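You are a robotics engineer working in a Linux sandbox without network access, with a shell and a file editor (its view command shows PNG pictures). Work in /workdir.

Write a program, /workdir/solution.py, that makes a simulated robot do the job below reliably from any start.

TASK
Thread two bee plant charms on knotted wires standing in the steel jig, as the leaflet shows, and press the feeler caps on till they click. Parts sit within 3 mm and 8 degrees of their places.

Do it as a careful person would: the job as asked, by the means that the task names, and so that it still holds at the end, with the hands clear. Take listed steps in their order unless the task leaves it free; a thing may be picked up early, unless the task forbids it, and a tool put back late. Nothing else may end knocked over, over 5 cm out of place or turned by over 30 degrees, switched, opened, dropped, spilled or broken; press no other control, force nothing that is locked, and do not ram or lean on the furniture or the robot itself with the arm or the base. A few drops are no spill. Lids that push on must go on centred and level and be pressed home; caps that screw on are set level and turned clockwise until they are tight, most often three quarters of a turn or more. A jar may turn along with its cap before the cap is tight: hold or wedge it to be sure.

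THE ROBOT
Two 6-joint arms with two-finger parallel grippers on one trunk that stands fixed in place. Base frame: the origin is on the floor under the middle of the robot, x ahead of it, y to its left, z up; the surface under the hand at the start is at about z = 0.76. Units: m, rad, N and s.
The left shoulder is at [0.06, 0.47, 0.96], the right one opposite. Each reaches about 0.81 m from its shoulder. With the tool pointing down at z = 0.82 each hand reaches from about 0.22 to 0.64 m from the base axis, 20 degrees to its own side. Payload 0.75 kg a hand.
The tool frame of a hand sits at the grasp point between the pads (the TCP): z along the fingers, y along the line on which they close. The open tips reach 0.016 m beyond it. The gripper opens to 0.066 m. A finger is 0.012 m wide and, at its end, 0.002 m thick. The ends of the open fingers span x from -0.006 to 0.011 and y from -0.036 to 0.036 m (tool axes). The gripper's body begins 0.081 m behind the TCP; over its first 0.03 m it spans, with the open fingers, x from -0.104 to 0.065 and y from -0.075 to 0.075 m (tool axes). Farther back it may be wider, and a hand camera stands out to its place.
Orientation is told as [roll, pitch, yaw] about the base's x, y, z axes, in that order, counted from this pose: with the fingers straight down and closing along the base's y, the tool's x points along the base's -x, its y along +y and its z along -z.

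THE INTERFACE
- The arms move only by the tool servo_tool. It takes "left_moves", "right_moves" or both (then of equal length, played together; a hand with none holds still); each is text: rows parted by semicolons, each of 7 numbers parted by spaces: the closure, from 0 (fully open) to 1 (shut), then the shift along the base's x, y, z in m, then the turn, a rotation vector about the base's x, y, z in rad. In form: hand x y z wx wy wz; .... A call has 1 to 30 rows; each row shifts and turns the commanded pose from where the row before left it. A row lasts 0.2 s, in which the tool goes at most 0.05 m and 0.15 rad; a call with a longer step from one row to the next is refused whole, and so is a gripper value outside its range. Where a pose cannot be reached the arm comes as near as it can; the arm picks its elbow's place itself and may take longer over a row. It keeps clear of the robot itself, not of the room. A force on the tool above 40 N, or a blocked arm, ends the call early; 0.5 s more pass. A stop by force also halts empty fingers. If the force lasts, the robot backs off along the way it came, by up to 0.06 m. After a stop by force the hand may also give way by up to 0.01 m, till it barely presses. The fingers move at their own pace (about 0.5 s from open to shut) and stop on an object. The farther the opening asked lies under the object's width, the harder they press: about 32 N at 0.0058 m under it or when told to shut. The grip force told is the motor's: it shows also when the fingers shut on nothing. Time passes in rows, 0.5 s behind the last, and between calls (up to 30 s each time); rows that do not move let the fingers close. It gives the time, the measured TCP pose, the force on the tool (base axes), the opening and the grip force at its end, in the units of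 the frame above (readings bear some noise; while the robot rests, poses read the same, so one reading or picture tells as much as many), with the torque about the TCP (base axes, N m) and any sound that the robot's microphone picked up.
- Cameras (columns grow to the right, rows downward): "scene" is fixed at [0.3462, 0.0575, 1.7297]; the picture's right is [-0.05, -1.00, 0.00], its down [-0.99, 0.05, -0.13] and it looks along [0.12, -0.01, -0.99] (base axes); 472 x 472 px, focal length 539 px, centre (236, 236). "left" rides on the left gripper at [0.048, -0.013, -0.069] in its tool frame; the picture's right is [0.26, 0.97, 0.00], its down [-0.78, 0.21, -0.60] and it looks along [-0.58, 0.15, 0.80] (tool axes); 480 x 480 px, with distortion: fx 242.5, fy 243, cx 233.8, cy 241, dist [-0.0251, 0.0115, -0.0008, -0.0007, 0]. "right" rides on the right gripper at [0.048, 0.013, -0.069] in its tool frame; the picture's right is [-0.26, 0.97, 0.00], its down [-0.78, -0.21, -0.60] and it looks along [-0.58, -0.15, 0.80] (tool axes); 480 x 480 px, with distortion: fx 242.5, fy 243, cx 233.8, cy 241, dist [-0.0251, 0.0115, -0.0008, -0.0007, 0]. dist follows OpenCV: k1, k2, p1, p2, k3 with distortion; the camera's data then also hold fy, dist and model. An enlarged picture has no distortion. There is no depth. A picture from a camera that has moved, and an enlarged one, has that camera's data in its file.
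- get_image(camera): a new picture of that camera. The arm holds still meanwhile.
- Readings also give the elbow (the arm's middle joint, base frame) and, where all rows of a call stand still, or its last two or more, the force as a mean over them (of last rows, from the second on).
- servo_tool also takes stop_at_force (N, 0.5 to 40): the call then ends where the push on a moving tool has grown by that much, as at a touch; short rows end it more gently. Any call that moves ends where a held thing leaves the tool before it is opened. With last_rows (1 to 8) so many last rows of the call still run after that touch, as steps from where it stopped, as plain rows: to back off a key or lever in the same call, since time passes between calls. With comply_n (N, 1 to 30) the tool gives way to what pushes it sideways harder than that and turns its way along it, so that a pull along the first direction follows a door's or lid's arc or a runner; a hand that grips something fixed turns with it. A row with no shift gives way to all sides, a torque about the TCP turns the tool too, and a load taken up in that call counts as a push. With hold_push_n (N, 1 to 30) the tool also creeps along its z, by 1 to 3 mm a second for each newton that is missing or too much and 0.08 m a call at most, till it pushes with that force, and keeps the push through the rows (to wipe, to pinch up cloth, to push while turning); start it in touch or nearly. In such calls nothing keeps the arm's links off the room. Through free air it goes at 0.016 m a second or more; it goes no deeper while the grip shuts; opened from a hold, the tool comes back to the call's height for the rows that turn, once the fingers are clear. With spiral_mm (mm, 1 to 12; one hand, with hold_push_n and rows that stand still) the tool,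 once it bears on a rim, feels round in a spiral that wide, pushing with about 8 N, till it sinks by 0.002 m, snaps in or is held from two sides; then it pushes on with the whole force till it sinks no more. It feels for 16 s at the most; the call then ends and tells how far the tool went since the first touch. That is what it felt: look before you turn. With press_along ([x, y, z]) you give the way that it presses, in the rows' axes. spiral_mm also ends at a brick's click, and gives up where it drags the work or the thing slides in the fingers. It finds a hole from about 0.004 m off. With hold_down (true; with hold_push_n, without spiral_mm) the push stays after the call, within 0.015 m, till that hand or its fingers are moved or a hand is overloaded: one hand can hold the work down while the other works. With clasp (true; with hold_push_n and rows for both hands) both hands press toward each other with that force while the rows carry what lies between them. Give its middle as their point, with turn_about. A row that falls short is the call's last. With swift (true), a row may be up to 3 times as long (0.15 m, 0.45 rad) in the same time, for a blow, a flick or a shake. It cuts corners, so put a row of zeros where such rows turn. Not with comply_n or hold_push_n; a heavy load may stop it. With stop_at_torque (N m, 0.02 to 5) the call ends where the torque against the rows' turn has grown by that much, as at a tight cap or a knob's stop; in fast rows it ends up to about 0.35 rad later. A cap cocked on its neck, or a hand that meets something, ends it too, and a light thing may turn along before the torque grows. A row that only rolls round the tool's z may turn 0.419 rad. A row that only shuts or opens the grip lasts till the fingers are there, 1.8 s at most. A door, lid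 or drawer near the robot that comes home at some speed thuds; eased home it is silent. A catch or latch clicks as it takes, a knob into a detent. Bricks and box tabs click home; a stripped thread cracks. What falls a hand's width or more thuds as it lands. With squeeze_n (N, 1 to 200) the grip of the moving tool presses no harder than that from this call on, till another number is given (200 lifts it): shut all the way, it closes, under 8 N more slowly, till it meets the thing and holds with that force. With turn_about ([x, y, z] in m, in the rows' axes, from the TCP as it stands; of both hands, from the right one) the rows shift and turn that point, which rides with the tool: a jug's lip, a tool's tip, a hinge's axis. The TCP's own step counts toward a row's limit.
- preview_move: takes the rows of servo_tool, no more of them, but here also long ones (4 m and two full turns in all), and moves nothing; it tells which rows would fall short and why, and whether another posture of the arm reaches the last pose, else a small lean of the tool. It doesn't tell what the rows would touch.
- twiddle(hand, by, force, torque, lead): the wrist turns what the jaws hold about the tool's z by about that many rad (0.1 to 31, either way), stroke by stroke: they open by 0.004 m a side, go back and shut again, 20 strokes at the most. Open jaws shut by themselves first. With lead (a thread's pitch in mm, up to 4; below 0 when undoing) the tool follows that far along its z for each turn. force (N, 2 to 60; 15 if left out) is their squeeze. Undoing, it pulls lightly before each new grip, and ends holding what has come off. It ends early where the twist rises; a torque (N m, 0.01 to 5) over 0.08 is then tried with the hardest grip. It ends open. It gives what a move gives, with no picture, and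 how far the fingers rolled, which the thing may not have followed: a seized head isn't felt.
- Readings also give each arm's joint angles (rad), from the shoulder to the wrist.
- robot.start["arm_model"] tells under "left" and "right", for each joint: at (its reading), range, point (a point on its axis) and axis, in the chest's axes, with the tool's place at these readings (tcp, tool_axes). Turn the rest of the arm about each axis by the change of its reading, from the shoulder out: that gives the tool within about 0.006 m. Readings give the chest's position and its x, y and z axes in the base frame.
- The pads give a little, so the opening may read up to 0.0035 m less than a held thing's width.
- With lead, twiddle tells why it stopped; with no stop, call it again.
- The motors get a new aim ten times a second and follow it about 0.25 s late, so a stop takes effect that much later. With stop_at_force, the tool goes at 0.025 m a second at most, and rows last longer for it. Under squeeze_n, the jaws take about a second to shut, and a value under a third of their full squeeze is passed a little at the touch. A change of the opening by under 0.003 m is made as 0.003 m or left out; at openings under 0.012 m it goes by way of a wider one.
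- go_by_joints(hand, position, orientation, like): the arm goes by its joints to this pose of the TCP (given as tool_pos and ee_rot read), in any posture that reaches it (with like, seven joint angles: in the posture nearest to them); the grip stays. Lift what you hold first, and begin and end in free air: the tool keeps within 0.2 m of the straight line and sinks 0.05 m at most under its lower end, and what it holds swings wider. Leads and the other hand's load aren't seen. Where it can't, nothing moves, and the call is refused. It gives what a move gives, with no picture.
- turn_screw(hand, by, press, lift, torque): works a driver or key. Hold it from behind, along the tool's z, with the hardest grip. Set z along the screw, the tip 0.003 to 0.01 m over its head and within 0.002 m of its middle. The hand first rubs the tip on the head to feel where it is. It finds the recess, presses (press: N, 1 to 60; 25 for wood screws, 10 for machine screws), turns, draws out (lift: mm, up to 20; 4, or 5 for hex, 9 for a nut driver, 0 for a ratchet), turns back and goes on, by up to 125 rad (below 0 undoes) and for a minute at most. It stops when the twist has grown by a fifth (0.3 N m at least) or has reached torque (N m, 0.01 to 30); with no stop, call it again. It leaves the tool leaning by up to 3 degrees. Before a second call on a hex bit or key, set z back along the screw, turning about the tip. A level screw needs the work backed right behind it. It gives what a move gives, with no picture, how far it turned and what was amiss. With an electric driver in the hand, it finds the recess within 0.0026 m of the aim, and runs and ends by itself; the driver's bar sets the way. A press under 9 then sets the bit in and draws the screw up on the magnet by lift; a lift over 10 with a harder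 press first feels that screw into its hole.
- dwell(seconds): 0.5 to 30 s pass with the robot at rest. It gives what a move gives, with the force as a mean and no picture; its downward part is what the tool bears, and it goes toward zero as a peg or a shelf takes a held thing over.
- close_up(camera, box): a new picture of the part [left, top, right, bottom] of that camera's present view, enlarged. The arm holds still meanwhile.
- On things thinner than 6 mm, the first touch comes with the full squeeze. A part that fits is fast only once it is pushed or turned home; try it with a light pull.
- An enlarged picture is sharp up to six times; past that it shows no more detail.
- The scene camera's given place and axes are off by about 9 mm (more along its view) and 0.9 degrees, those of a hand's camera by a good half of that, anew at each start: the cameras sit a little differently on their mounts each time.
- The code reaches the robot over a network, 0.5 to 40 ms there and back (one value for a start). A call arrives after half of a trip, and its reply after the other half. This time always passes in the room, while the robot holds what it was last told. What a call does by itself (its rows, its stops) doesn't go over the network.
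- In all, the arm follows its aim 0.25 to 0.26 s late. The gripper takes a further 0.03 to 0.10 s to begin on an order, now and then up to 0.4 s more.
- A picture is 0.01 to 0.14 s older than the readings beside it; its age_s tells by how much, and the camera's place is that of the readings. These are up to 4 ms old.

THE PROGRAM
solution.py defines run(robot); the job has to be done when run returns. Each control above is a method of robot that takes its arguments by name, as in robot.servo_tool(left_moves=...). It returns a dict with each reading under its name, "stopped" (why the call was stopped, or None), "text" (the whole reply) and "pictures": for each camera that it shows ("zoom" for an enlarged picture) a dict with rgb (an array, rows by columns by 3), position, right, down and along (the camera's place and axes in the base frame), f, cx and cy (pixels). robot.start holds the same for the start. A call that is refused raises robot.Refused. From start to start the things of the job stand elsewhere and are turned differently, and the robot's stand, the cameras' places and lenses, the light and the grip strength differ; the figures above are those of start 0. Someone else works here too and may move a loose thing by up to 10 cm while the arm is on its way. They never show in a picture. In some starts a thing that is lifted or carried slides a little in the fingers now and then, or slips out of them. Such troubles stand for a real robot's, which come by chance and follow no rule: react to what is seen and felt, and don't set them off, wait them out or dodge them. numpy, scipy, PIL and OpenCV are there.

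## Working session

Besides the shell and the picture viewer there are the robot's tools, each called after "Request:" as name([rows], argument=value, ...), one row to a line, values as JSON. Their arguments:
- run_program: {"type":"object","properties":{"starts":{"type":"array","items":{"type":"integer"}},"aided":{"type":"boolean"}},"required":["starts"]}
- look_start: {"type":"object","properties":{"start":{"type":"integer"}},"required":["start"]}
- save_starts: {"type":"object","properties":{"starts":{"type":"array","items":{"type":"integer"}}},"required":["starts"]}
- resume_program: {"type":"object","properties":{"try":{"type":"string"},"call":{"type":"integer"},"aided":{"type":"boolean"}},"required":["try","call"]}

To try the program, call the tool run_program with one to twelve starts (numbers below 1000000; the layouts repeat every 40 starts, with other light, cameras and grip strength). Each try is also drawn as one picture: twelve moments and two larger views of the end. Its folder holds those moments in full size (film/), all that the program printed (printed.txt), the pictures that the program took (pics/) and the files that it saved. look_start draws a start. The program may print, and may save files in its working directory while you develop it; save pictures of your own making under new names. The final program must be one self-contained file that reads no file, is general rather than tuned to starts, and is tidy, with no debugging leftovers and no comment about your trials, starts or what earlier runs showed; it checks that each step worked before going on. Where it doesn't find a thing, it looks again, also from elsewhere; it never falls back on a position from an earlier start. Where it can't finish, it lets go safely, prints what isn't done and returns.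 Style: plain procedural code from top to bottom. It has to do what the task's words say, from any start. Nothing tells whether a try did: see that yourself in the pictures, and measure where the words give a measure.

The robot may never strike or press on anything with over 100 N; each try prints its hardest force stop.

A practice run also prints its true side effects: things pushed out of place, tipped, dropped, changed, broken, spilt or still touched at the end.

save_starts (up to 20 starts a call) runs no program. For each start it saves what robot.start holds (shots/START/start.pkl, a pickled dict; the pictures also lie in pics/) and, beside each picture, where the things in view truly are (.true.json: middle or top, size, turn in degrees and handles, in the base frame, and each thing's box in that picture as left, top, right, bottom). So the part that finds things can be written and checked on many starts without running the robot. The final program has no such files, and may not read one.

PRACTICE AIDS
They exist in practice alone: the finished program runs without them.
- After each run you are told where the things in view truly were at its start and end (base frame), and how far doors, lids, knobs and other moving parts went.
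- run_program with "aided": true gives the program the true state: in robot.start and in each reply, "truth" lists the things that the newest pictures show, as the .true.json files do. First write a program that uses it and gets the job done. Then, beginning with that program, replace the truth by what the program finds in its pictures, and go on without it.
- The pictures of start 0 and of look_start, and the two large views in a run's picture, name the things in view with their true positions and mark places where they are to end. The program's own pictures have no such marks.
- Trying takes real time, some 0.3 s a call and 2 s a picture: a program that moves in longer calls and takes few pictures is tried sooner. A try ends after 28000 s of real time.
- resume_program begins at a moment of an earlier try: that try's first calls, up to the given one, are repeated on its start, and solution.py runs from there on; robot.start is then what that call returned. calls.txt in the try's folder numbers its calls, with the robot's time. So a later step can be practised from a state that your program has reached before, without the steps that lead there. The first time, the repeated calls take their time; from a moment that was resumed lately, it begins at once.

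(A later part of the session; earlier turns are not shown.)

View /workdir/start0/pics/000_scene.png

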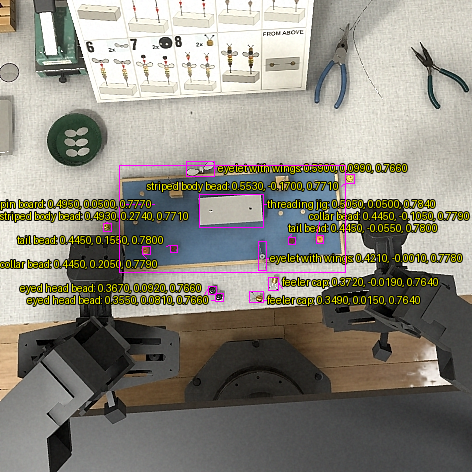

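```bash
cd /workdir; cat dev/p2.py dev/world.py dev/dv.py; cat dev/sim.py | head -80
```

```text
from world import *
import sys,time
print({k:len(g['cost']) for k,g in GRIPS.items()})
for s in eval(sys.argv[1]):
    th=real_layout(s); wires=th[:2]
    for thing in th[6:]:
        t0=time.time(); hole=int(thing['pose'][1,3]<0); kind=thing['kind']
        rest=[t for t in th[2:] if t is not thing]
        stack=[dict(kind=k,pose=seat(k,h),hole=h) for h in (0,1) for k in ORDER[:ORDER.index(kind)]]
        later=[t for t in rest if ORDER.index(t['kind'])>=ORDER.index(kind)]
        STATE['things']=later+stack+[thing]
        plan=plan_relays(thing,hole); t1=time.time()
        def best(others):
            picks={h:pick_cost(h,thing,others) for h in HANDS}
            c,h,i=best_pick(picks,plan['from_grip']); return c,h,GRIPS[kind]['width'][i],min(picks[h][0].min() for h in HANDS)
        a=best(later+stack); out='%.1f %s w%d pick %.1f'%a; t2=time.time()
        if a[3]>2.5:
            W=lambda h:dict(kind='wire',pose=seat('wire',h))
            out+=' | '+' '.join('%s %.1f'%(n,best(rest+w)[3]) for n,w in (('blocks',wires),('none',[]),('L-R1',[wires[0],W(1)]),('L-R0',[wires[0],W(0)]),('L0-R',[wires[1],W(0)]),('L1-R',[wires[1],W(1)])))
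        if a[0]>3 or '-v' in sys.argv: print(s,kind,'R' if thing.get('real') else 's',show(thing['pose']),out,'t %.0f %.0f'%(t1-t0,t2-t1),flush=True)
import json,glob
from lib import *
import lib
lib.log=lambda *a:None
AB={'striped body bead':'body','eyelet with wings':'wings','eyed head bead':'head','feeler cap':'cap'}
def layout(s,seed=0):
    R=np.random.default_rng(seed*100+s); T={}
    for f in glob.glob(f'/workdir/shots/{s}/pics/*.true.json'):
        for t in json.load(open(f))['things']: T[(t['name'],tuple(t['centre']))]=t
    yb=[t['centre'][1] for t in T.values() if t['name']=='pin board'][0]*1e3
    STATE.clear(); STATE.update(things=[],jig=shift([10,0,0]),heard='')
    for h in HANDS:
        ARM[h]=dict(base=shift([-495,-yb,-760]),offsets=np.zeros(6),closure=0.,held=None,sweep=[],play=PLAY.copy(),opening=66.)
        r=np.array([0.26*SIDE[h],0.97,0]); d=np.array([-0.78,0.21*SIDE[h],-0.6]); a=np.array([-0.58,0.15*SIDE[h],0.8])
        u,_,v=np.linalg.svd(np.array([r,d,a]).T); ARM[h]['mount']=frame(u@v,[48,-13*SIDE[h],-69])
        ARM[h]['joints']=joints_for(h,pointing(np.multiply(PARK,[1,SIDE[h],1]),0,0))
    th=[dict(kind='wire',pose=shift([54,y,133.3]),doubt=0) for y in (95,-95)]+[dict(kind=k,pose=shift([-50,y*sg,z]),doubt=0) for k,y,z in (('tail',105,20.3),('collar',155,19.7)) for sg in (1,-1)]
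    for t in T.values():
        if t['name'] not in AB: continue
        k=AB[t['name']]; c=np.array(t['centre'])*1e3-[495,yb,760]; yaw=np.radians(t['yaw']); tilt=t['tilt']; sg=R.choice([-1,1])
        floor=10.1*(c[2]>11.5)
        if k=='body': P=shift([*c[:2],c[2]+.3])@spin(2,R.uniform(0,6.28))@spin(1,np.radians(tilt))
        elif k=='head': P=shift([*c[:2],c[2]+.3])@spin(2,R.uniform(0,6.28))@spin(1,np.radians(tilt))@spin(2,R.uniform(0,6.28))
        elif k=='cap':
            P=spin(2,yaw-np.pi/2)@spin(1,sg*np.radians(tilt))@spin(2,sg*(0.85 if tilt<90 else 0)); P=shift(c)@P@shift([0,0,-6.3]); P[2,3]=floor+(6.8 if tilt>90 else 6.1)
        else:
            if tilt<45: P=spin(2,yaw-np.pi/2)@spin(0,sg*np.radians(tilt))
            else: P=spin(2,yaw-np.pi/2)@spin(1,sg*np.radians(tilt))@spin(2,R.choice([-1,1])*0.13)
            P=shift(c)@P@shift([0,0,-3]); P[2,3]=max(P[2,3],floor+4.6)
        th.append(dict(kind=k,pose=tidy_pose(k,P),doubt=0,tilt=tilt))
    STATE['things']=th
    return th
def real_layout(s,seed=0):
    th=layout(s,seed); real=[]
    fs=glob.glob(f'/workdir/runs/025_start{s}/dump.pkl')
    if fs: real=[(t['kind'],t['pose']) for t in pickle.load(open(fs[0],'rb'))['state']['things']]
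    for k in ('cap','wings','head','body'): real+=[(k,f['pose']) for st,v,f in pickle.load(open(f'/workdir/dev/fits_{k}.pkl','rb')) if st==s]
    for t in th[6:]:
        for k,P in real:
            if k==t['kind'] and length(P[:3,3]-t['pose'][:3,3])<15 and abs(abs(P[2,2])-abs(t['pose'][2,2]))<0.4:
                P=P.copy(); low=carry(P,np.vstack([p[0] for p in SHAPES[k]['pieces']]))
                P[2,3]-=np.clip((low[:,2]-10.1*(np.abs(low[:,:2])<BOARD-2).all(1)).min(),-1.5,1.5)
                t.update(pose=tidy_pose(k,P),real=True)
    return th
from lib import *
import glob
def load(run,start=None):
    f=sorted(glob.glob(f'/workdir/runs/{int(run):03d}_start{"*" if start is None else start}/dump.pkl'))[0]
    D=pickle.load(open(f,'rb')); ARM.update(D['arm']); STATE.update(D['state'])
    for v in D['views']: v['png']=v['rgb']; v['rgb']=None
    return D
def V(D,n):
    v=dict(D['views'][n]); v['rgb']=np.float32(cv2.imdecode(v['png'],1)); return v
def img(v,gamma=1): return np.ascontiguousarray(np.uint8(255*(v['rgb'][...,::-1]/255)**gamma))
def dots(im,uv,col=(0,0,255),r=1):
    for u in np.reshape(uv,(-1,2)):
        if np.isfinite(u).all() and abs(u).max()<5000: cv2.circle(im,tuple(np.int32(u*16)),r*16 if r>=1 else int(r*16),col,-1,cv2.LINE_AA,4)
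def sheet(ims,n=4,labels=None,flip=True,size=480,f='/workdir/dev/m.png'):
    W=np.zeros((size*((len(ims)+n-1)//n),size*min(n,len(ims)),3),'uint8')
    for k,i in enumerate(ims):
        i=cv2.resize(i,(size,size),interpolation=cv2.INTER_AREA); i=np.ascontiguousarray(i[::-1,::-1]) if flip else i
        if labels is not None: cv2.putText(i,str(labels[k]),(3,14),0,0.45,(0,0,0),3); cv2.putText(i,str(labels[k]),(3,14),0,0.45,(0,255,255),1)
        W[size*(k//n):size*(k//n+1),size*(k%n):size*(k%n+1)]=i
    cv2.imwrite(f,W)
def rect(v,origin,ex,ez,half,size=640,gamma=0.8,step=2):
    g=(np.arange(size)+0.5)/size*2*half-half
    P=origin+g[None,:,None]*ex-g[:,None,None]*ez
    im=sample(v['rgb'],project(v,P)); im=np.ascontiguousarray(np.uint8(255*(im[...,::-1].clip(0,255)/255)**gamma))
    for a in range(-int(half)//step*step,int(half)+1,step):
        for b in range(-int(half)//step*step,int(half)+1,step):
            cv2.circle(im,(int((a+half)/2/half*size),int((b+half)/2/half*size)),2 if a==0 or b==0 else 1,(0,0,255) if a%10 or b%10 else (0,255,0),-1)
    return im
if __name__=='__main__':
    import sys
    D=load(sys.argv[1],sys.argv[2]); ns=eval(sys.argv[3]); g=float(sys.argv[4]) if len(sys.argv)>4 else 1; sz=int(sys.argv[5]) if len(sys.argv)>5 else 480
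    ns=[n for n in ns if n<len(D['views'])]; STATE['things']=[]
    def marked(n):
        v=V(D,n); im=img(v,g)
        for h in HANDS: ARM[h].update(v['cal'][h])
        last={}
        for kind,T,o,sc in v.get('marks',[]): last.setdefault(kind,(T,o))
        for kind,(T,o) in last.items():
            px=outline(v,SHAPES[kind],T,screens(v),0.7)[1]; dots(im,px+o*scale_at(v,T[:3,3]),(0,0,255) if kind!='wire' else (0,255,0),1)
        return im
    sheet([marked(n) for n in ns],1920//sz,labels=list(ns),size=sz)
import lib
from lib import *
import sys
R=np.random.default_rng(1); TR={}
def fake(hand,twists,**o):
    t=TR[hand]
    for r in list(twists)+[np.zeros(6)]*2:
        t['C']=nudged(t['C'],r); e=twist_between(t['Cd'],t['C'])
        t['Cd']=frame(t['C'][:3,:3] if length(e[:3])>0.011 else t['Cd'][:3,:3],t['C'][:3,3])
        t['n']=0.75*t['n']+R.normal(0,t['jit']*0.66,3)
        a=solve_joints(hand,shift(t['n'])@t['Cd']); hang,pl=sag(hand,t['q']); pl=pl/ARM[hand]['play']*t['play']
        t['q']=np.clip(t['q'],a+hang-pl,a+hang+pl)
    ARM[hand]['joints']=t['q']+R.normal(0,0.2e-3,6); TR['n']+=1; TR['path'].append(carry(tool_pose(hand,t['q']),PAD)); return True
lib.send_rows=fake; lib.log=lambda *a:None; STATE['reply']={'left_force':[0,0,0]}
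def trial(pose,dest):
    h='left'; ARM[h]=dict(base=shift([-495,R.choice([-50,0,50]),-760]),offsets=np.zeros(6),play=PLAY.copy(),unsure=np.array([np.diag([0,(s*p)**2]) for p,s in zip(PLAY,(0.3,.1,.1,.2,.15,.2))]))
    q=joints_for(h,pose)
    if np.isnan(q[0]): return None
    TR.update(n=0,path=[]); TR[h]=dict(q=q.copy(),play=PLAY*np.r_[R.uniform(.7,1.45),R.uniform(.85,1.15,5)],n=np.zeros(3),jit=R.uniform(.35,.7))
    ARM[h]['joints']=q.copy(); a=q-sag(h,q)[0]+R.choice([-1,1],6)*TR[h]['play']*0.9; TR[h]['C']=TR[h]['Cd']=links(h,a)[2]; ARM[h]['aim']=a+R.normal(0,2e-3,6); settle_aim(h)
    top=carry(pose,PAD)-[*R.normal(0,2,2),22]
    straight(h,shift(top+14*UP-carry(pose,PAD))@pose); n0=TR['n']
    glide(h,PAD,top+6*UP,3,1.5,-UP); z1=TR['path'][-1][2]-top[2]; top=top+[*R.normal(0,0.4,2),0]; n1=TR['n']
    ok=glide(h,PAD,top-6*UP,dest,1.5,-UP); P=np.array(TR['path'][n1-1:])-top; z=np.minimum.accumulate(P[:,2])
    lat=length([np.interp(0.5,-z,P[:,0]),np.interp(0.5,-z,P[:,1])])
    return lat,z1,P[-1,2],n1-n0,TR['n']-n1,ok,length(P[2:,:2]).max()
for stride in map(float,sys.argv[1:]):
    O=[]
    while len(O)<120:
        r=trial(pointing((10,R.choice([-35,35]),165),R.uniform(-100,-10),R.uniform(30,70)),stride)
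        if r: O.append(r)
    O=np.array(O,float); print(stride,'lat',np.percentile(O[:,0],[50,80,95,100]),'z1',np.percentile(O[:,1],[0,5,50,95]),'zend',np.percentile(O[:,2],[0,5,50,95,100]),'steps',O[:,3:5].mean(0),'ok',O[:,5].mean(),'max',np.percentile(O[:,6],[50,95,100]))
```

View /workdir/dev/leaf_l.png

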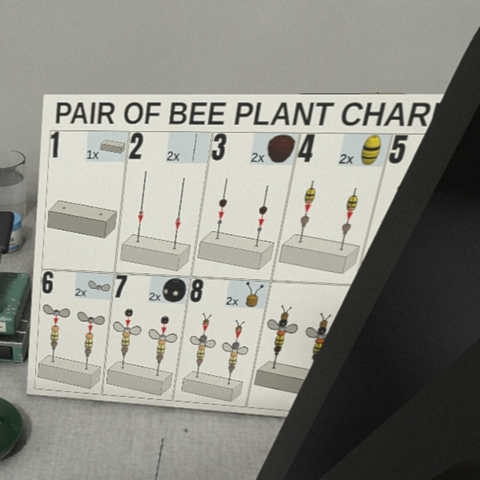

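```bash
cd /workdir; cat dev/x8.py | head -120; sed -n 1,140p runs/024_start3/log.txt | cut -c1-200 | grep -v glide | tail -90
```

```text
def run(robot):
    try:
        wake(robot)
        STATE["things"] = [dict(kind="wire", pose=shift([54, y, 133]), doubt=5) for y in (95, -95)]
        for h in HANDS: park(h)
        for h in HANDS:
            calibrate_arm(h); set_fingers(h, 0); s = SIDE[h]
            for hd, lean in ((-40, 8), (-70, 35)):
                if not go(h, (0, 15 * s, 90), hd * s, lean): continue
                tip = np.array([4, 0, TIP]); p = carry(tool_pose(h), tip)
                straight(h, shift([0, 0, 50 - p[2]]) @ tool_pose(h))
                log("touch", glide(h, tip, np.r_[p[:2], 28], 3, 1, -UP), carry(tool_pose(h), tip))
                q = ARM[h]["joints"]; hang, play = sag(h, q); Jt = tip_slopes(h, tip)[1]
                for F in ((0, 0, -3), (0, 0, -6), (0, 0, -10), (0, 0, -15), (2, 0, -15), (-2, 0, -15), (0, 2, -15), (0, -2, -15), (0, 0, -20), (0, 0, -26), (0, 0, -15), (0, 0, -5), (0, 0, 0)):
                    aim = q - hang + Jt @ F / STIFFNESS
                    send_aims(h, np.linspace(ARM[h]["aim"], aim, 6)[1:])
                    log(F, STATE["reply"][h + "_force"], STATE["reply"][h + "_torque"], carry(tool_pose(h), tip), (ARM[h]["joints"] - q) * 1e3)
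                settle_aim(h); straight(h, shift([0, 0, 40]) @ tool_pose(h))
            park(h)
    finally: dump()
   4.0 v0 KEYS {"right joints allow a turn about the tool's z of": [2.618, -3.316]}
  43.5 v8 pad left [-0.05 -0.4   0.2 ] 0.61
  43.5 v8 calibrated left 8 [0.8 1.2 0.8 1.  0.3 1.6 1.4 1.6] [  3. -11.  -1. -20. -10.  75.] [-4.73  1.98  0.91  0.92 -4.76  0.27]
  87.5 v16 pad right [-0.11  0.31  0.26] 0.63
  87.5 v16 calibrated right 8 [1.5 1.  0.9 1.  1.3 2.1 1.2 1. ] [ -3.  -6.   1.  21.  21. -78.] [ 6.79 -6.12 -1.08  1.05 -3.57  1.53]
  91.2 v16 ===== wire 0
 103.8 v18 inspect wire [ 53.69  96.13 133.7 ] yaw 0.0 tilt 0.8 0.78
 103.8 v18 [(0.0, 'left', 31, 14.4, -1.4660765716752373, 0.0, 0.0, 458, 1680), (0.45132201567178876, 'right', 1183, 14.4, -1.2566370614359172, 0.45132201567178876, 0.0, 140, 2040)] 2.2274416189999995
 103.8 v18 tool z [ 0.8  -0.01 -0.6 ] x [-0.6  -0.01 -0.8 ] width 5.4
 107.5 v18 KEYS {'left_mean force': [-2.62, 1.24, 1.33], 'right_mean force': [1.35, 0.59, 0.39]}
 116.7 v19   refit wire [ 53.21  96.66 133.87] yaw 0.0 tilt 1.2 [-0.13 -0.36  0.   -0.48  0.53  0.16] 0.78 156
 122.6 v20   refit wire [ 53.21  96.46 133.51] yaw 0.0 tilt 1.3 [-0.07 -0.09  0.    0.   -0.2  -0.36] 0.79 157
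 127.1 v20   at grip wire [-0.06  0.11  0.66]
 129.2 v20   shut 4.2 15.2
 138.6 v21   refit wire [ 54.85  96.23 179.89] yaw -0.1 tilt 1.7 [ 0.15 -0.27 -0.    1.74 -0.25  0.29] 0.85 44
 138.6 v21 took True
 157.1 v23   refit wire [  9.96  37.69 179.37] yaw -84.1 tilt 0.6 [-0.34  0.13  0.   -0.61  2.36 -1.59] 0.64 70
 179.5 v28   stands [ 12.63  33.46 135.35] yaw -84.0 tilt 1.3 0.75
 179.5 v28 ===== tail 0
 197.3 v30 inspect tail [-49.13 105.07  20.67] yaw 155.9 tilt 0.7 0.77
 197.3 v30 [(0.0, 'left', 1567, 21.0, 3.1415926535897927, 0.0, 0.0, 952, 1680), (0.08953460927987962, 'right', 3678, 21.0, 2.303834612632515, 0.08832054329341221, 0.001214065986467411, 203, 2040)] 5.5
 197.3 v30 tool z [-0.24 -0.75 -0.62] x [ 0.19  0.59 -0.79] width 12
 212.2 v31   refit tail [-49.27 105.06  20.55] yaw 155.8 tilt 0.6 [ 0.05  0.11 -0.12 -0.15 -0.01 -0.12] 0.76 129
 219.2 v32   refit tail [-49.1  104.98  20.38] yaw 154.5 tilt 0.4 [-0.34 -0.09 -1.35  0.17 -0.08 -0.17] 0.77 128
 223.3 v32   at grip tail [ 0.03 -0.16  0.08]
 224.8 v32   shut 10.6 13.5
 233.1 v33   refit tail [-49.51 104.52  52.47] yaw 154.4 tilt 7.3 [ 6.99 -0.69 -0.06 -0.14  0.05 -0.56] 0.72 27
 233.1 v33 took True
 249.2 v33   watching True
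 249.2 v35   refit tail [ 10.07  33.21 157.97] yaw 179.9 tilt 0.5 [ 0.33 -0.27  0.07 -0.31  0.77 -0.02] 0.77 47
 249.2 v35   wire [ 11.47  34.39 135.11] yaw -84.0 tilt 0.5 0.81 36 offset [ 0.86 -0.43]
 253.4 v37   refit tail [ 10.79  34.74 145.35] yaw 179.8 tilt 0.4 [-0.15 -0.16 -0.02  0.07 -0.08  0.01] 0.77 47
 253.4 v37   wire [ 11.16  34.31 134.85] yaw -84.0 tilt 0.5 0.84 54 offset [ 1.22 -0.41]
 257.7 v39   refit tail [ 12.04  35.02 136.14] yaw 179.9 tilt 0.4 [ 0.38 -0.17  0.06  0.7   0.84 -0.01] 0.7 33
 257.7 v39   wire [ 11.36  34.15 134.85] yaw -84.0 tilt 0.6 0.84 53 offset [0.57 0.22]
 257.7 v39   in [-0.76  0.82 -3.72] [-0.4, 0.3, 0.7]
 257.7 v39   entered True
 269.1 v39   lowered True
 269.1 v39   seated [10.51 34.67 82.98] yaw 179.9 tilt 0.6 [-3.0, 3.2, 1.8]
 282.0 v42   refit tail [10.33 34.17 73.04] yaw -162.5 tilt 1.8 [ 1.81  0.11 17.39  0.33 -0.83 -0.36] 0.77 40
 282.0 v42   left [10.33 34.17 73.04] yaw -162.5 tilt 1.8 0.77
 282.0 v42 ===== body 0
 305.0 v44 inspect body [-100.7   114.9     7.14] yaw -174.2 tilt 85.3 0.78
 305.0 v44 [(0.5022763245776061, 'left', 2962, 23.14, -1.4660765716752366, 0.0875525049876886, 0.16472381958991744, 127, 1920), (1.5463224114847205, 'right', 2865, 23.14, 0.2094395102393194, 1.1463224
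 305.0 v44 tool z [ 0.18  0.04 -0.98] x [0.96 0.2  0.18] width 14.14
 320.4 v45   refit body [-100.22  115.2     6.53] yaw -172.6 tilt 85.5 [-0.1  -0.25  0.1   0.48  0.3  -0.62] 0.79 223
```

```bash
cd /workdir; grep -v glide runs/024_start3/log.txt | cut -c1-170 | tail -60; grep -n "press\|snap" runs/024_start9/log.txt | cut -c1-170 | head -20; cat dev/x7.py | head -70
```

```text
 700.6 v99   wire [ 10.01  32.11 135.01] yaw -84.0 tilt 1.9 0.79 24 offset [ 1.35 -0.66]
 700.6 v99   in [ 0.1  -0.11 -4.27] [1.8, 1.4, 0.9]
 700.6 v99   entered True
 704.3 v99   lowered True
 704.3 v99   seated [ 11.86  33.36 124.03] yaw 1.2 tilt 2.3 [-2.2, -2.6, 1.4]
 713.3 v102   refit head [ 12.07  32.79 121.61] yaw 1.0 tilt 3.7 [ 2.76  2.41  0.95  2.07 -2.21 -0.69] 0.87 108
 713.3 v102   left [ 12.07  32.79 121.61] yaw 1.0 tilt 3.7 0.87
 713.3 v102 ===== cap 0
 727.5 v104 inspect cap [-10.    97.07  17.08] yaw -163.4 tilt 105.2 0.82
 727.5 v104 [(5.861656630223127, 'left', 2677, 14.44, -6.509152504759567e-17, 2.4936582062989587, 2.9679984239241683, 57, 1224), (inf, 'right', 0, 19.939999999999998, -1.
 727.5 v104 tool z [ 0.04 -0.42 -0.91] x [-0.9  -0.41  0.15] width 10.94
 740.0 v105   refit cap [-10.54  96.77  16.72] yaw -155.7 tilt 105.2 [-1.83 -0.72  0.46 -0.54 -0.31 -0.36] 0.8 184
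 745.4 v106   refit cap [-10.26  96.98  16.91] yaw -156.1 tilt 105.0 [ 0.19 -0.17 -0.    0.28  0.21  0.19] 0.81 193
 755.6 v106   at grip cap [0.91 2.26 1.05]
 756.7 v106   shut 9.9 28.9
 761.7 v107   refit cap [-6.46 94.74 50.24] yaw -160.1 tilt 103.8 [ 2.4  -0.31  2.92  1.77 -1.57 -0.1 ] 0.86 45
 761.7 v107 took True
 778.6 v107   watching True
 778.6 v109   refit cap [  7.49  33.06 156.56] yaw 0.1 tilt 0.7 [-0.11 -0.57  0.39 -0.1   0.    0.03] 0.85 67
 778.6 v109   wire [ 13.12  33.06 135.11] yaw -84.0 tilt 1.9 0.8 55 offset [ 1.08 -0.38]
 784.4 v111   refit cap [ 13.63  33.79 143.86] yaw -2.3 tilt 1.3 [ 0.66  0.14 -2.55  0.05 -0.02  0.04] 0.84 82
 784.4 v111   wire [ 12.84  32.99 135.08] yaw -84.0 tilt 1.9 0.79 39 offset [ 0.88 -0.64]
 790.0 v113   refit cap [ 13.02  32.42 135.79] yaw -2.7 tilt 1.3 [ 0.06  0.2  -0.25 -0.17  0.03 -0.15] 0.82 63
 790.0 v113   wire [ 13.14  30.82 134.99] yaw -84.0 tilt 3.0 0.52 3 offset [ 1.27 -0.3 ]
 790.0 v113   in [-1.49  0.09 -4.52] [-1.0, 2.6, 1.7]
 790.0 v113   entered True
 792.5 v113    press [ 0.11  0.14 -0.28] [-0.9, 1.4, 3.1] [0.01, -0.02, -0.02] [ 13.13  32.55 135.51] yaw -2.6 tilt 1.2
 793.7 v114    press [ 0.22  0.33 -0.61] [-1.6, 0.5, 7.9] [-0.05, -0.05, 0.03] [ 13.24  32.75 135.18] yaw -2.6 tilt 1.0
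 794.9 v115    press [ 0.15  0.27 -0.79] [-0.6, 0.8, 9.3] [-0.12, -0.18, 0.01] [ 13.17  32.69 135.  ] yaw -2.6 tilt 1.1
 796.0 v116 KEYS {'heard': 'snap'}
 796.0 v116 TEXT ['heard: snap']
 796.0 v116    press [-1.36 -0.73 -2.59] [-1.5, 0.6, 13.1] [-0.05, -0.06, -0.03] [ 11.66  31.69 133.21] yaw -2.7 tilt 1.1
 797.2 v117    press [-1.85 -1.52 -4.  ] [0.1, -0.4, 14.4] [-0.1, -0.29, 0.05] [ 11.16  30.9  131.79] yaw -3.0 tilt 1.2
 798.4 v118    press [-1.94 -1.33 -5.92] [0.3, 0.3, 17.5] [-0.12, -0.23, 0.02] [ 11.07  31.09 129.88] yaw -3.0 tilt 1.5
 799.5 v119    press [-1.81 -1.41 -6.54] [-0.1, -0.2, 18.6] [-0.2, -0.26, 0.1] [ 11.2   31.01 129.26] yaw -3.1 tilt 1.6
 800.7 v120    press [-0.89 -1.25 -7.69] [0.2, -2.2, 21.4] [-0.23, -0.32, 0.06] [ 12.13  31.17 128.1 ] yaw -3.3 tilt 1.8
 801.9 v121    press [-0.42 -0.64 -8.26] [-0.3, -0.6, 24.6] [-0.17, -0.35, 0.0] [ 12.59  31.78 127.54] yaw -3.4 tilt 1.8
 803.1 v122    press [-0.37 -0.84 -8.96] [0.5, -3.1, 26.9] [-0.28, -0.37, 0.08] [ 12.65  31.58 126.83] yaw -3.6 tilt 2.0
 804.2 v123    press [-0.62 -0.71 -9.46] [1.1, -1.6, 29.4] [-0.15, -0.34, -0.02] [ 12.4   31.7  126.34] yaw -3.6 tilt 2.1
 805.4 v124    press [ -0.61  -0.11 -10.72] [0.4, -3.4, 31.2] [-0.31, -0.41, 0.08] [ 12.41  32.31 125.08] yaw -3.6 tilt 2.2
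 805.4 v125 03
left_finger_force: 29.2
left_joint angles: [0.951, 0.88, 0.0, 1.571, -2.608, 1.012, 2.688]
left_elbow: [0.2161, 0.251, 1.105]
right_tool_pos: [0.4908, -0.0539, 0.9403]
right_ee_rot: [-0.709, -1.105, 2.168]
right_force: [-0.4, -0.7, 0.9]
right_torque: [0.0, -0.02, 0.01]
right_opening: 0.0182
right_finger_force: 0.0
right_joint angles: [0.524, 0.579, 0.0, 1.593, 1.651, 0.812, -2.395]
right_elbow: [0.2451, -0.3629, 1.1778]
left joints allow a turn about the tool's z of: [5.76, -0.349]
chest position: [-0.0004, -0.0, 0.9599]
chest axes: [[1.0, 0.0, 0.0006], [0.0, 1.0, 0.0], [-0.0006, 0.0, 1.0]]
 807.2 v127   refit cap [ 10.81  30.88 130.06] yaw -6.1 tilt 2.8 [ 1.32 -0.92 -2.2  -0.52  0.08  2.47] 0.83 59
 807.2 v127   wire [ 14.88  29.5  134.91] yaw -84.0 tilt 4.0 0.34 2 offset [ 0.95 -0.  ]
 807.2 v127   seated [ 10.81  30.88 130.06] yaw -6.1 tilt 2.8 [-0.2, -1.2, 2.3]
 818.8 v130   refit cap [  7.34  36.88 134.55] yaw 8.0 tilt 2.6 [-0.58 -2.48  7.97 -2.66  1.88  0.95] 0.22 -16
 818.8 v130   left [  7.34  36.88 134.55] yaw 8.0 tilt 2.6 0.22
691:1006.2 v157    press [-0.07  0.41 -1.62] [-2.6, -4.8, 5.3] [0.02, 0.01, 0.04] [ 16.65  34.72 134.84] yaw -0.3 tilt 0.3
692:1007.4 v158    press [-0.11  0.19 -2.07] [0.7, 2.3, 6.0] [-0.01, -0.04, -0.03] [ 16.61  34.49 134.4 ] yaw -0.3 tilt 0.3
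693:1008.5 v159 TEXT ['heard: snap']
694:1008.5 v159    press [-0.5   0.26 -2.92] [1.0, 1.7, 8.7] [0.01, -0.14, -0.02] [ 16.21  34.57 133.54] yaw -0.2 tilt 0.2
695:1009.7 v160    press [-0.57  0.55 -3.09] [-0.6, -1.1, 13.4] [0.0, -0.17, 0.04] [ 16.15  34.86 133.37] yaw -0.1 tilt 0.6
696:1010.9 v161    press [-0.56  0.6  -3.26] [-1.6, -3.1, 16.9] [0.03, -0.14, 0.05] [ 16.15  34.91 133.21] yaw -0.1 tilt 0.5
697:1012.0 v162    press [-0.69 -0.04 -5.42] [1.5, 3.3, 16.4] [-0.02, -0.33, 0.0] [ 16.02  34.27 131.04] yaw -0.1 tilt 0.4
698:1013.2 v163    press [ -0.49  -2.93 -22.06] [0.9, 2.3, 15.3] [0.09, -0.23, -0.05] [ 16.22  31.38 114.4 ] yaw -0.4 tilt 1.7
699:1014.4 v164    press [ -0.32  -2.47 -22.32] [-1.7, -4.1, 19.3] [-0.02, -0.26, 0.05] [ 16.4   31.84 114.14] yaw -0.4 tilt 1.7
700:1015.5 v165    press [ -0.59  -1.91 -29.09] [1.5, 1.7, 17.7] [0.03, -0.26, -0.08] [ 16.12  32.4  107.37] yaw -0.3 tilt 2.3
703:1016.5 v166    press [ -0.67  -2.63 -31.5 ] [1.5, 2.1, 17.2] [0.06, -0.31, -0.05] [ 16.05  31.68 104.96] yaw -0.5 tilt 2.7
704:1017.6 v167    press [ -3.2   -3.78 -41.31] [2.8, 5.0, 17.1] [0.16, -0.26, -0.07] [13.52 30.52 95.16] yaw -0.1 tilt 3.7
706:1018.4 v168    press [ -3.45  -3.68 -41.6 ] [1.6, 4.5, 16.4] [0.13, -0.21, -0.05] [13.27 30.63 94.87] yaw -0.1 tilt 3.7
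708:1019.4 v169    press [ -3.89  -3.14 -42.44] [0.4, 1.8, 17.6] [0.05, -0.33, -0.04] [12.83 31.17 94.02] yaw 0.1 tilt 4.0
710:1020.3 v170    press [ -4.65  -3.48 -47.21] [2.9, 3.6, 17.1] [0.12, -0.29, -0.05] [12.06 30.83 89.26] yaw 0.3 tilt 4.6
def rows(hand, d, n, extra=1, **o):
    d = np.array(d, float)
    ARM[hand]["aim"] = ARM[hand]["aim"] + np.linalg.solve(jacobian(hand, ARM[hand]["aim"]), np.r_[0, 0, 0, d])
    send_rows(hand, [np.r_[0, 0, 0, d / n]] * n + [np.zeros(6)] * extra, **o)
def run(robot):
    try:
        wake(robot); q0 = {h: ARM[h]["joints"] for h in HANDS}
        STATE["things"] = [dict(kind="wire", pose=shift([54, y, 133]), doubt=5) for y in (95, -95)]
        for h in HANDS: park(h)
        h = "left"
        for k, (pre, d, n, extra, count) in enumerate((((15, 0, 0), (0.2, 0, 0), 1, 1, 30), ((15, 0, 0), (0, 0, 0), 1, 1, 8), ((0, 0, -25), (0, 0, -0.3), 1, 1, 25),
                ((0, 0, -25), (0, 0, -2.3), 1, 1, 14), ((0, 0, -25), (0, 0, -2.3), 8, 1, 14), ((0, 0, -25), (0, 0, -2.3), 1, 8, 14), ((0, 0, -25), (0, 0, -2.3), 1, 0, 14))):
            STATE["tag"] = None
            go(h, (-40, 35, 225), -80, 45); rows(h, pre, 4)
            STATE["tag"] = k
            for i in range(count): rows(h, d, n, extra)
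    finally: dump(rows=ROWS, q0=q0)
```

```bash
cd /workdir; cat runs/025_start6/printed.txt | tail -30; ls runs/025_start6; tail -5 runs/025_start6/calls.txt; cat runs/025_start6/log.txt | cut -c1-170 | tail -30
```

```text
calls.txt
dump.pkl
film
film.png
log.txt
map1.png
map2.png
pics
printed.txt
solution.py
201 573.1 s servo_tool
202 573.1 s close_up
203 577.8 s servo_tool
204 577.8 s close_up
205 584.6 s servo_tool
left_joint angles: [0.689, -0.15, 0.0, 1.843, -0.051, 1.461, 0.684]
left_elbow: [0.071, 0.461, 1.2661]

 236.1 v33 inspect wings [ 93.06 133.41   5.31] yaw -88.9 tilt 90.3 0.84 [0.89 0.78] 227 [38. 18.  0. 12.  6. 24. 47. 40. 42.]
 236.1 v33 candidate [172. 334.   6.] [0.47 0.   0.42]
 254.3 v35 inspect head [168.96 330.43   0.79] yaw -138.5 tilt 111.2 0.42 [0.26 0.57] 16 [ 4.  0. 11.  0.  0.]
 265.0 v37 inspect wings [155.47 313.65   5.94] yaw 96.5 tilt 156.7 0.26 [0.24 0.27] -15 [-6.  0.  0. -1. -1. -6. -2.  5. -3.]
 265.0 v37 candidate [44.  20.  16.1] [0.83 0.   0.01]
 287.3 v39 inspect wings [32.96 32.45 21.93] yaw 162.3 tilt 94.8 0.5 [0.56 0.47] 29 [ 9. 10.  0.  9.  0. -2. -0. -5.  8.]
 352.9 v45 inspect head [40.77 31.11  9.32] yaw -73.2 tilt 71.3 0.54 [0.39 0.2  0.74 0.   0.53 0.59] 37 [ 9.  0. 28.  0.  0.]
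 352.9 v45 candidate [-88.  42.   6.] [0.51 0.01 0.28]
 363.4 v47 inspect head [-94.6   37.16   2.01] yaw 125.0 tilt 92.6 0.35 [0.3  0.38] 9 [-14.   4.   1.  16.   2.]
 375.0 v49 inspect wings [-91.79  25.83   6.95] yaw 177.9 tilt 109.8 0.79 [0.81 0.77] 190 [33. 17.  0. 12.  5. 19. 40. 25. 40.]
 375.0 v49 candidate [ 12.  -62.   16.1] [0.76 0.   0.  ]
 391.9 v51 inspect head [  4.64 -58.98  12.9 ] yaw -36.6 tilt 88.5 0.31 [0.41 0.22] 1 [-3.  4.  0.  0.  0.]
 391.9 v51 candidate [72.  86.  16.1] [0.74 0.   0.  ]
 432.0 v55 inspect head [72.39 91.35  9.64] yaw 13.5 tilt 17.1 0.42 [0.27 0.54 0.51 0.3 ] 24 [ 8.  0.  6. -1. 12.]
 432.0 v55 candidate [  58.  -112.    16.1] [0.49 0.   0.  ]
 465.4 v58 inspect head [  49.14 -105.14   15.83] yaw -46.2 tilt 89.4 0.39 [0.29 0.74 0.23] 10 [-1.  0.  8.  4.  0.]
 465.4 v58 candidate [-42.  102.   16.1] [0.3  0.   0.03]
 488.4 v60 inspect head [-51.01 104.8   18.72] yaw 158.2 tilt 97.3 0.44 [0.57 0.28] 22 [0. 0. 9. 4. 9.]
 488.4 v60 candidate [ 62.  198.   16.1] [0.21 0.01 0.02]
 499.0 v62 inspect head [ 70.32 200.78  20.29] yaw 87.3 tilt 159.5 0.31 [0.46 0.21] 2 [-5.  3.  0.  2.  2.]
 499.0 v62 missing ['body', 'head'] 77.78231677599999
 501.2 v62 KEYS {'right_mean force': [0.91, 0.7, -0.32], 'left_mean force': [-1.36, 0.81, 1.06]}
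 548.6 v69 candidate [-126.  -76.    6.] [0.82 0.   0.66]
 569.3 v72 inspect head [-125.65  -75.26    5.61] yaw -124.6 tilt 0.8 0.81 [0.82 0.82 0.77] 148 [74.  0. 30. 16. 27.]
 569.3 v72 candidate [ -96. -140.    6.] [0.85 0.52 0.02]
 577.8 v74 inspect body [ -99.82 -139.69    6.8 ] yaw -44.9 tilt 96.0 0.77 [0.76 0.76] 150 [28. 19. 25. 23. 34. 10. 11.]
 577.8 v74 missing [] 90.83533922199999
```

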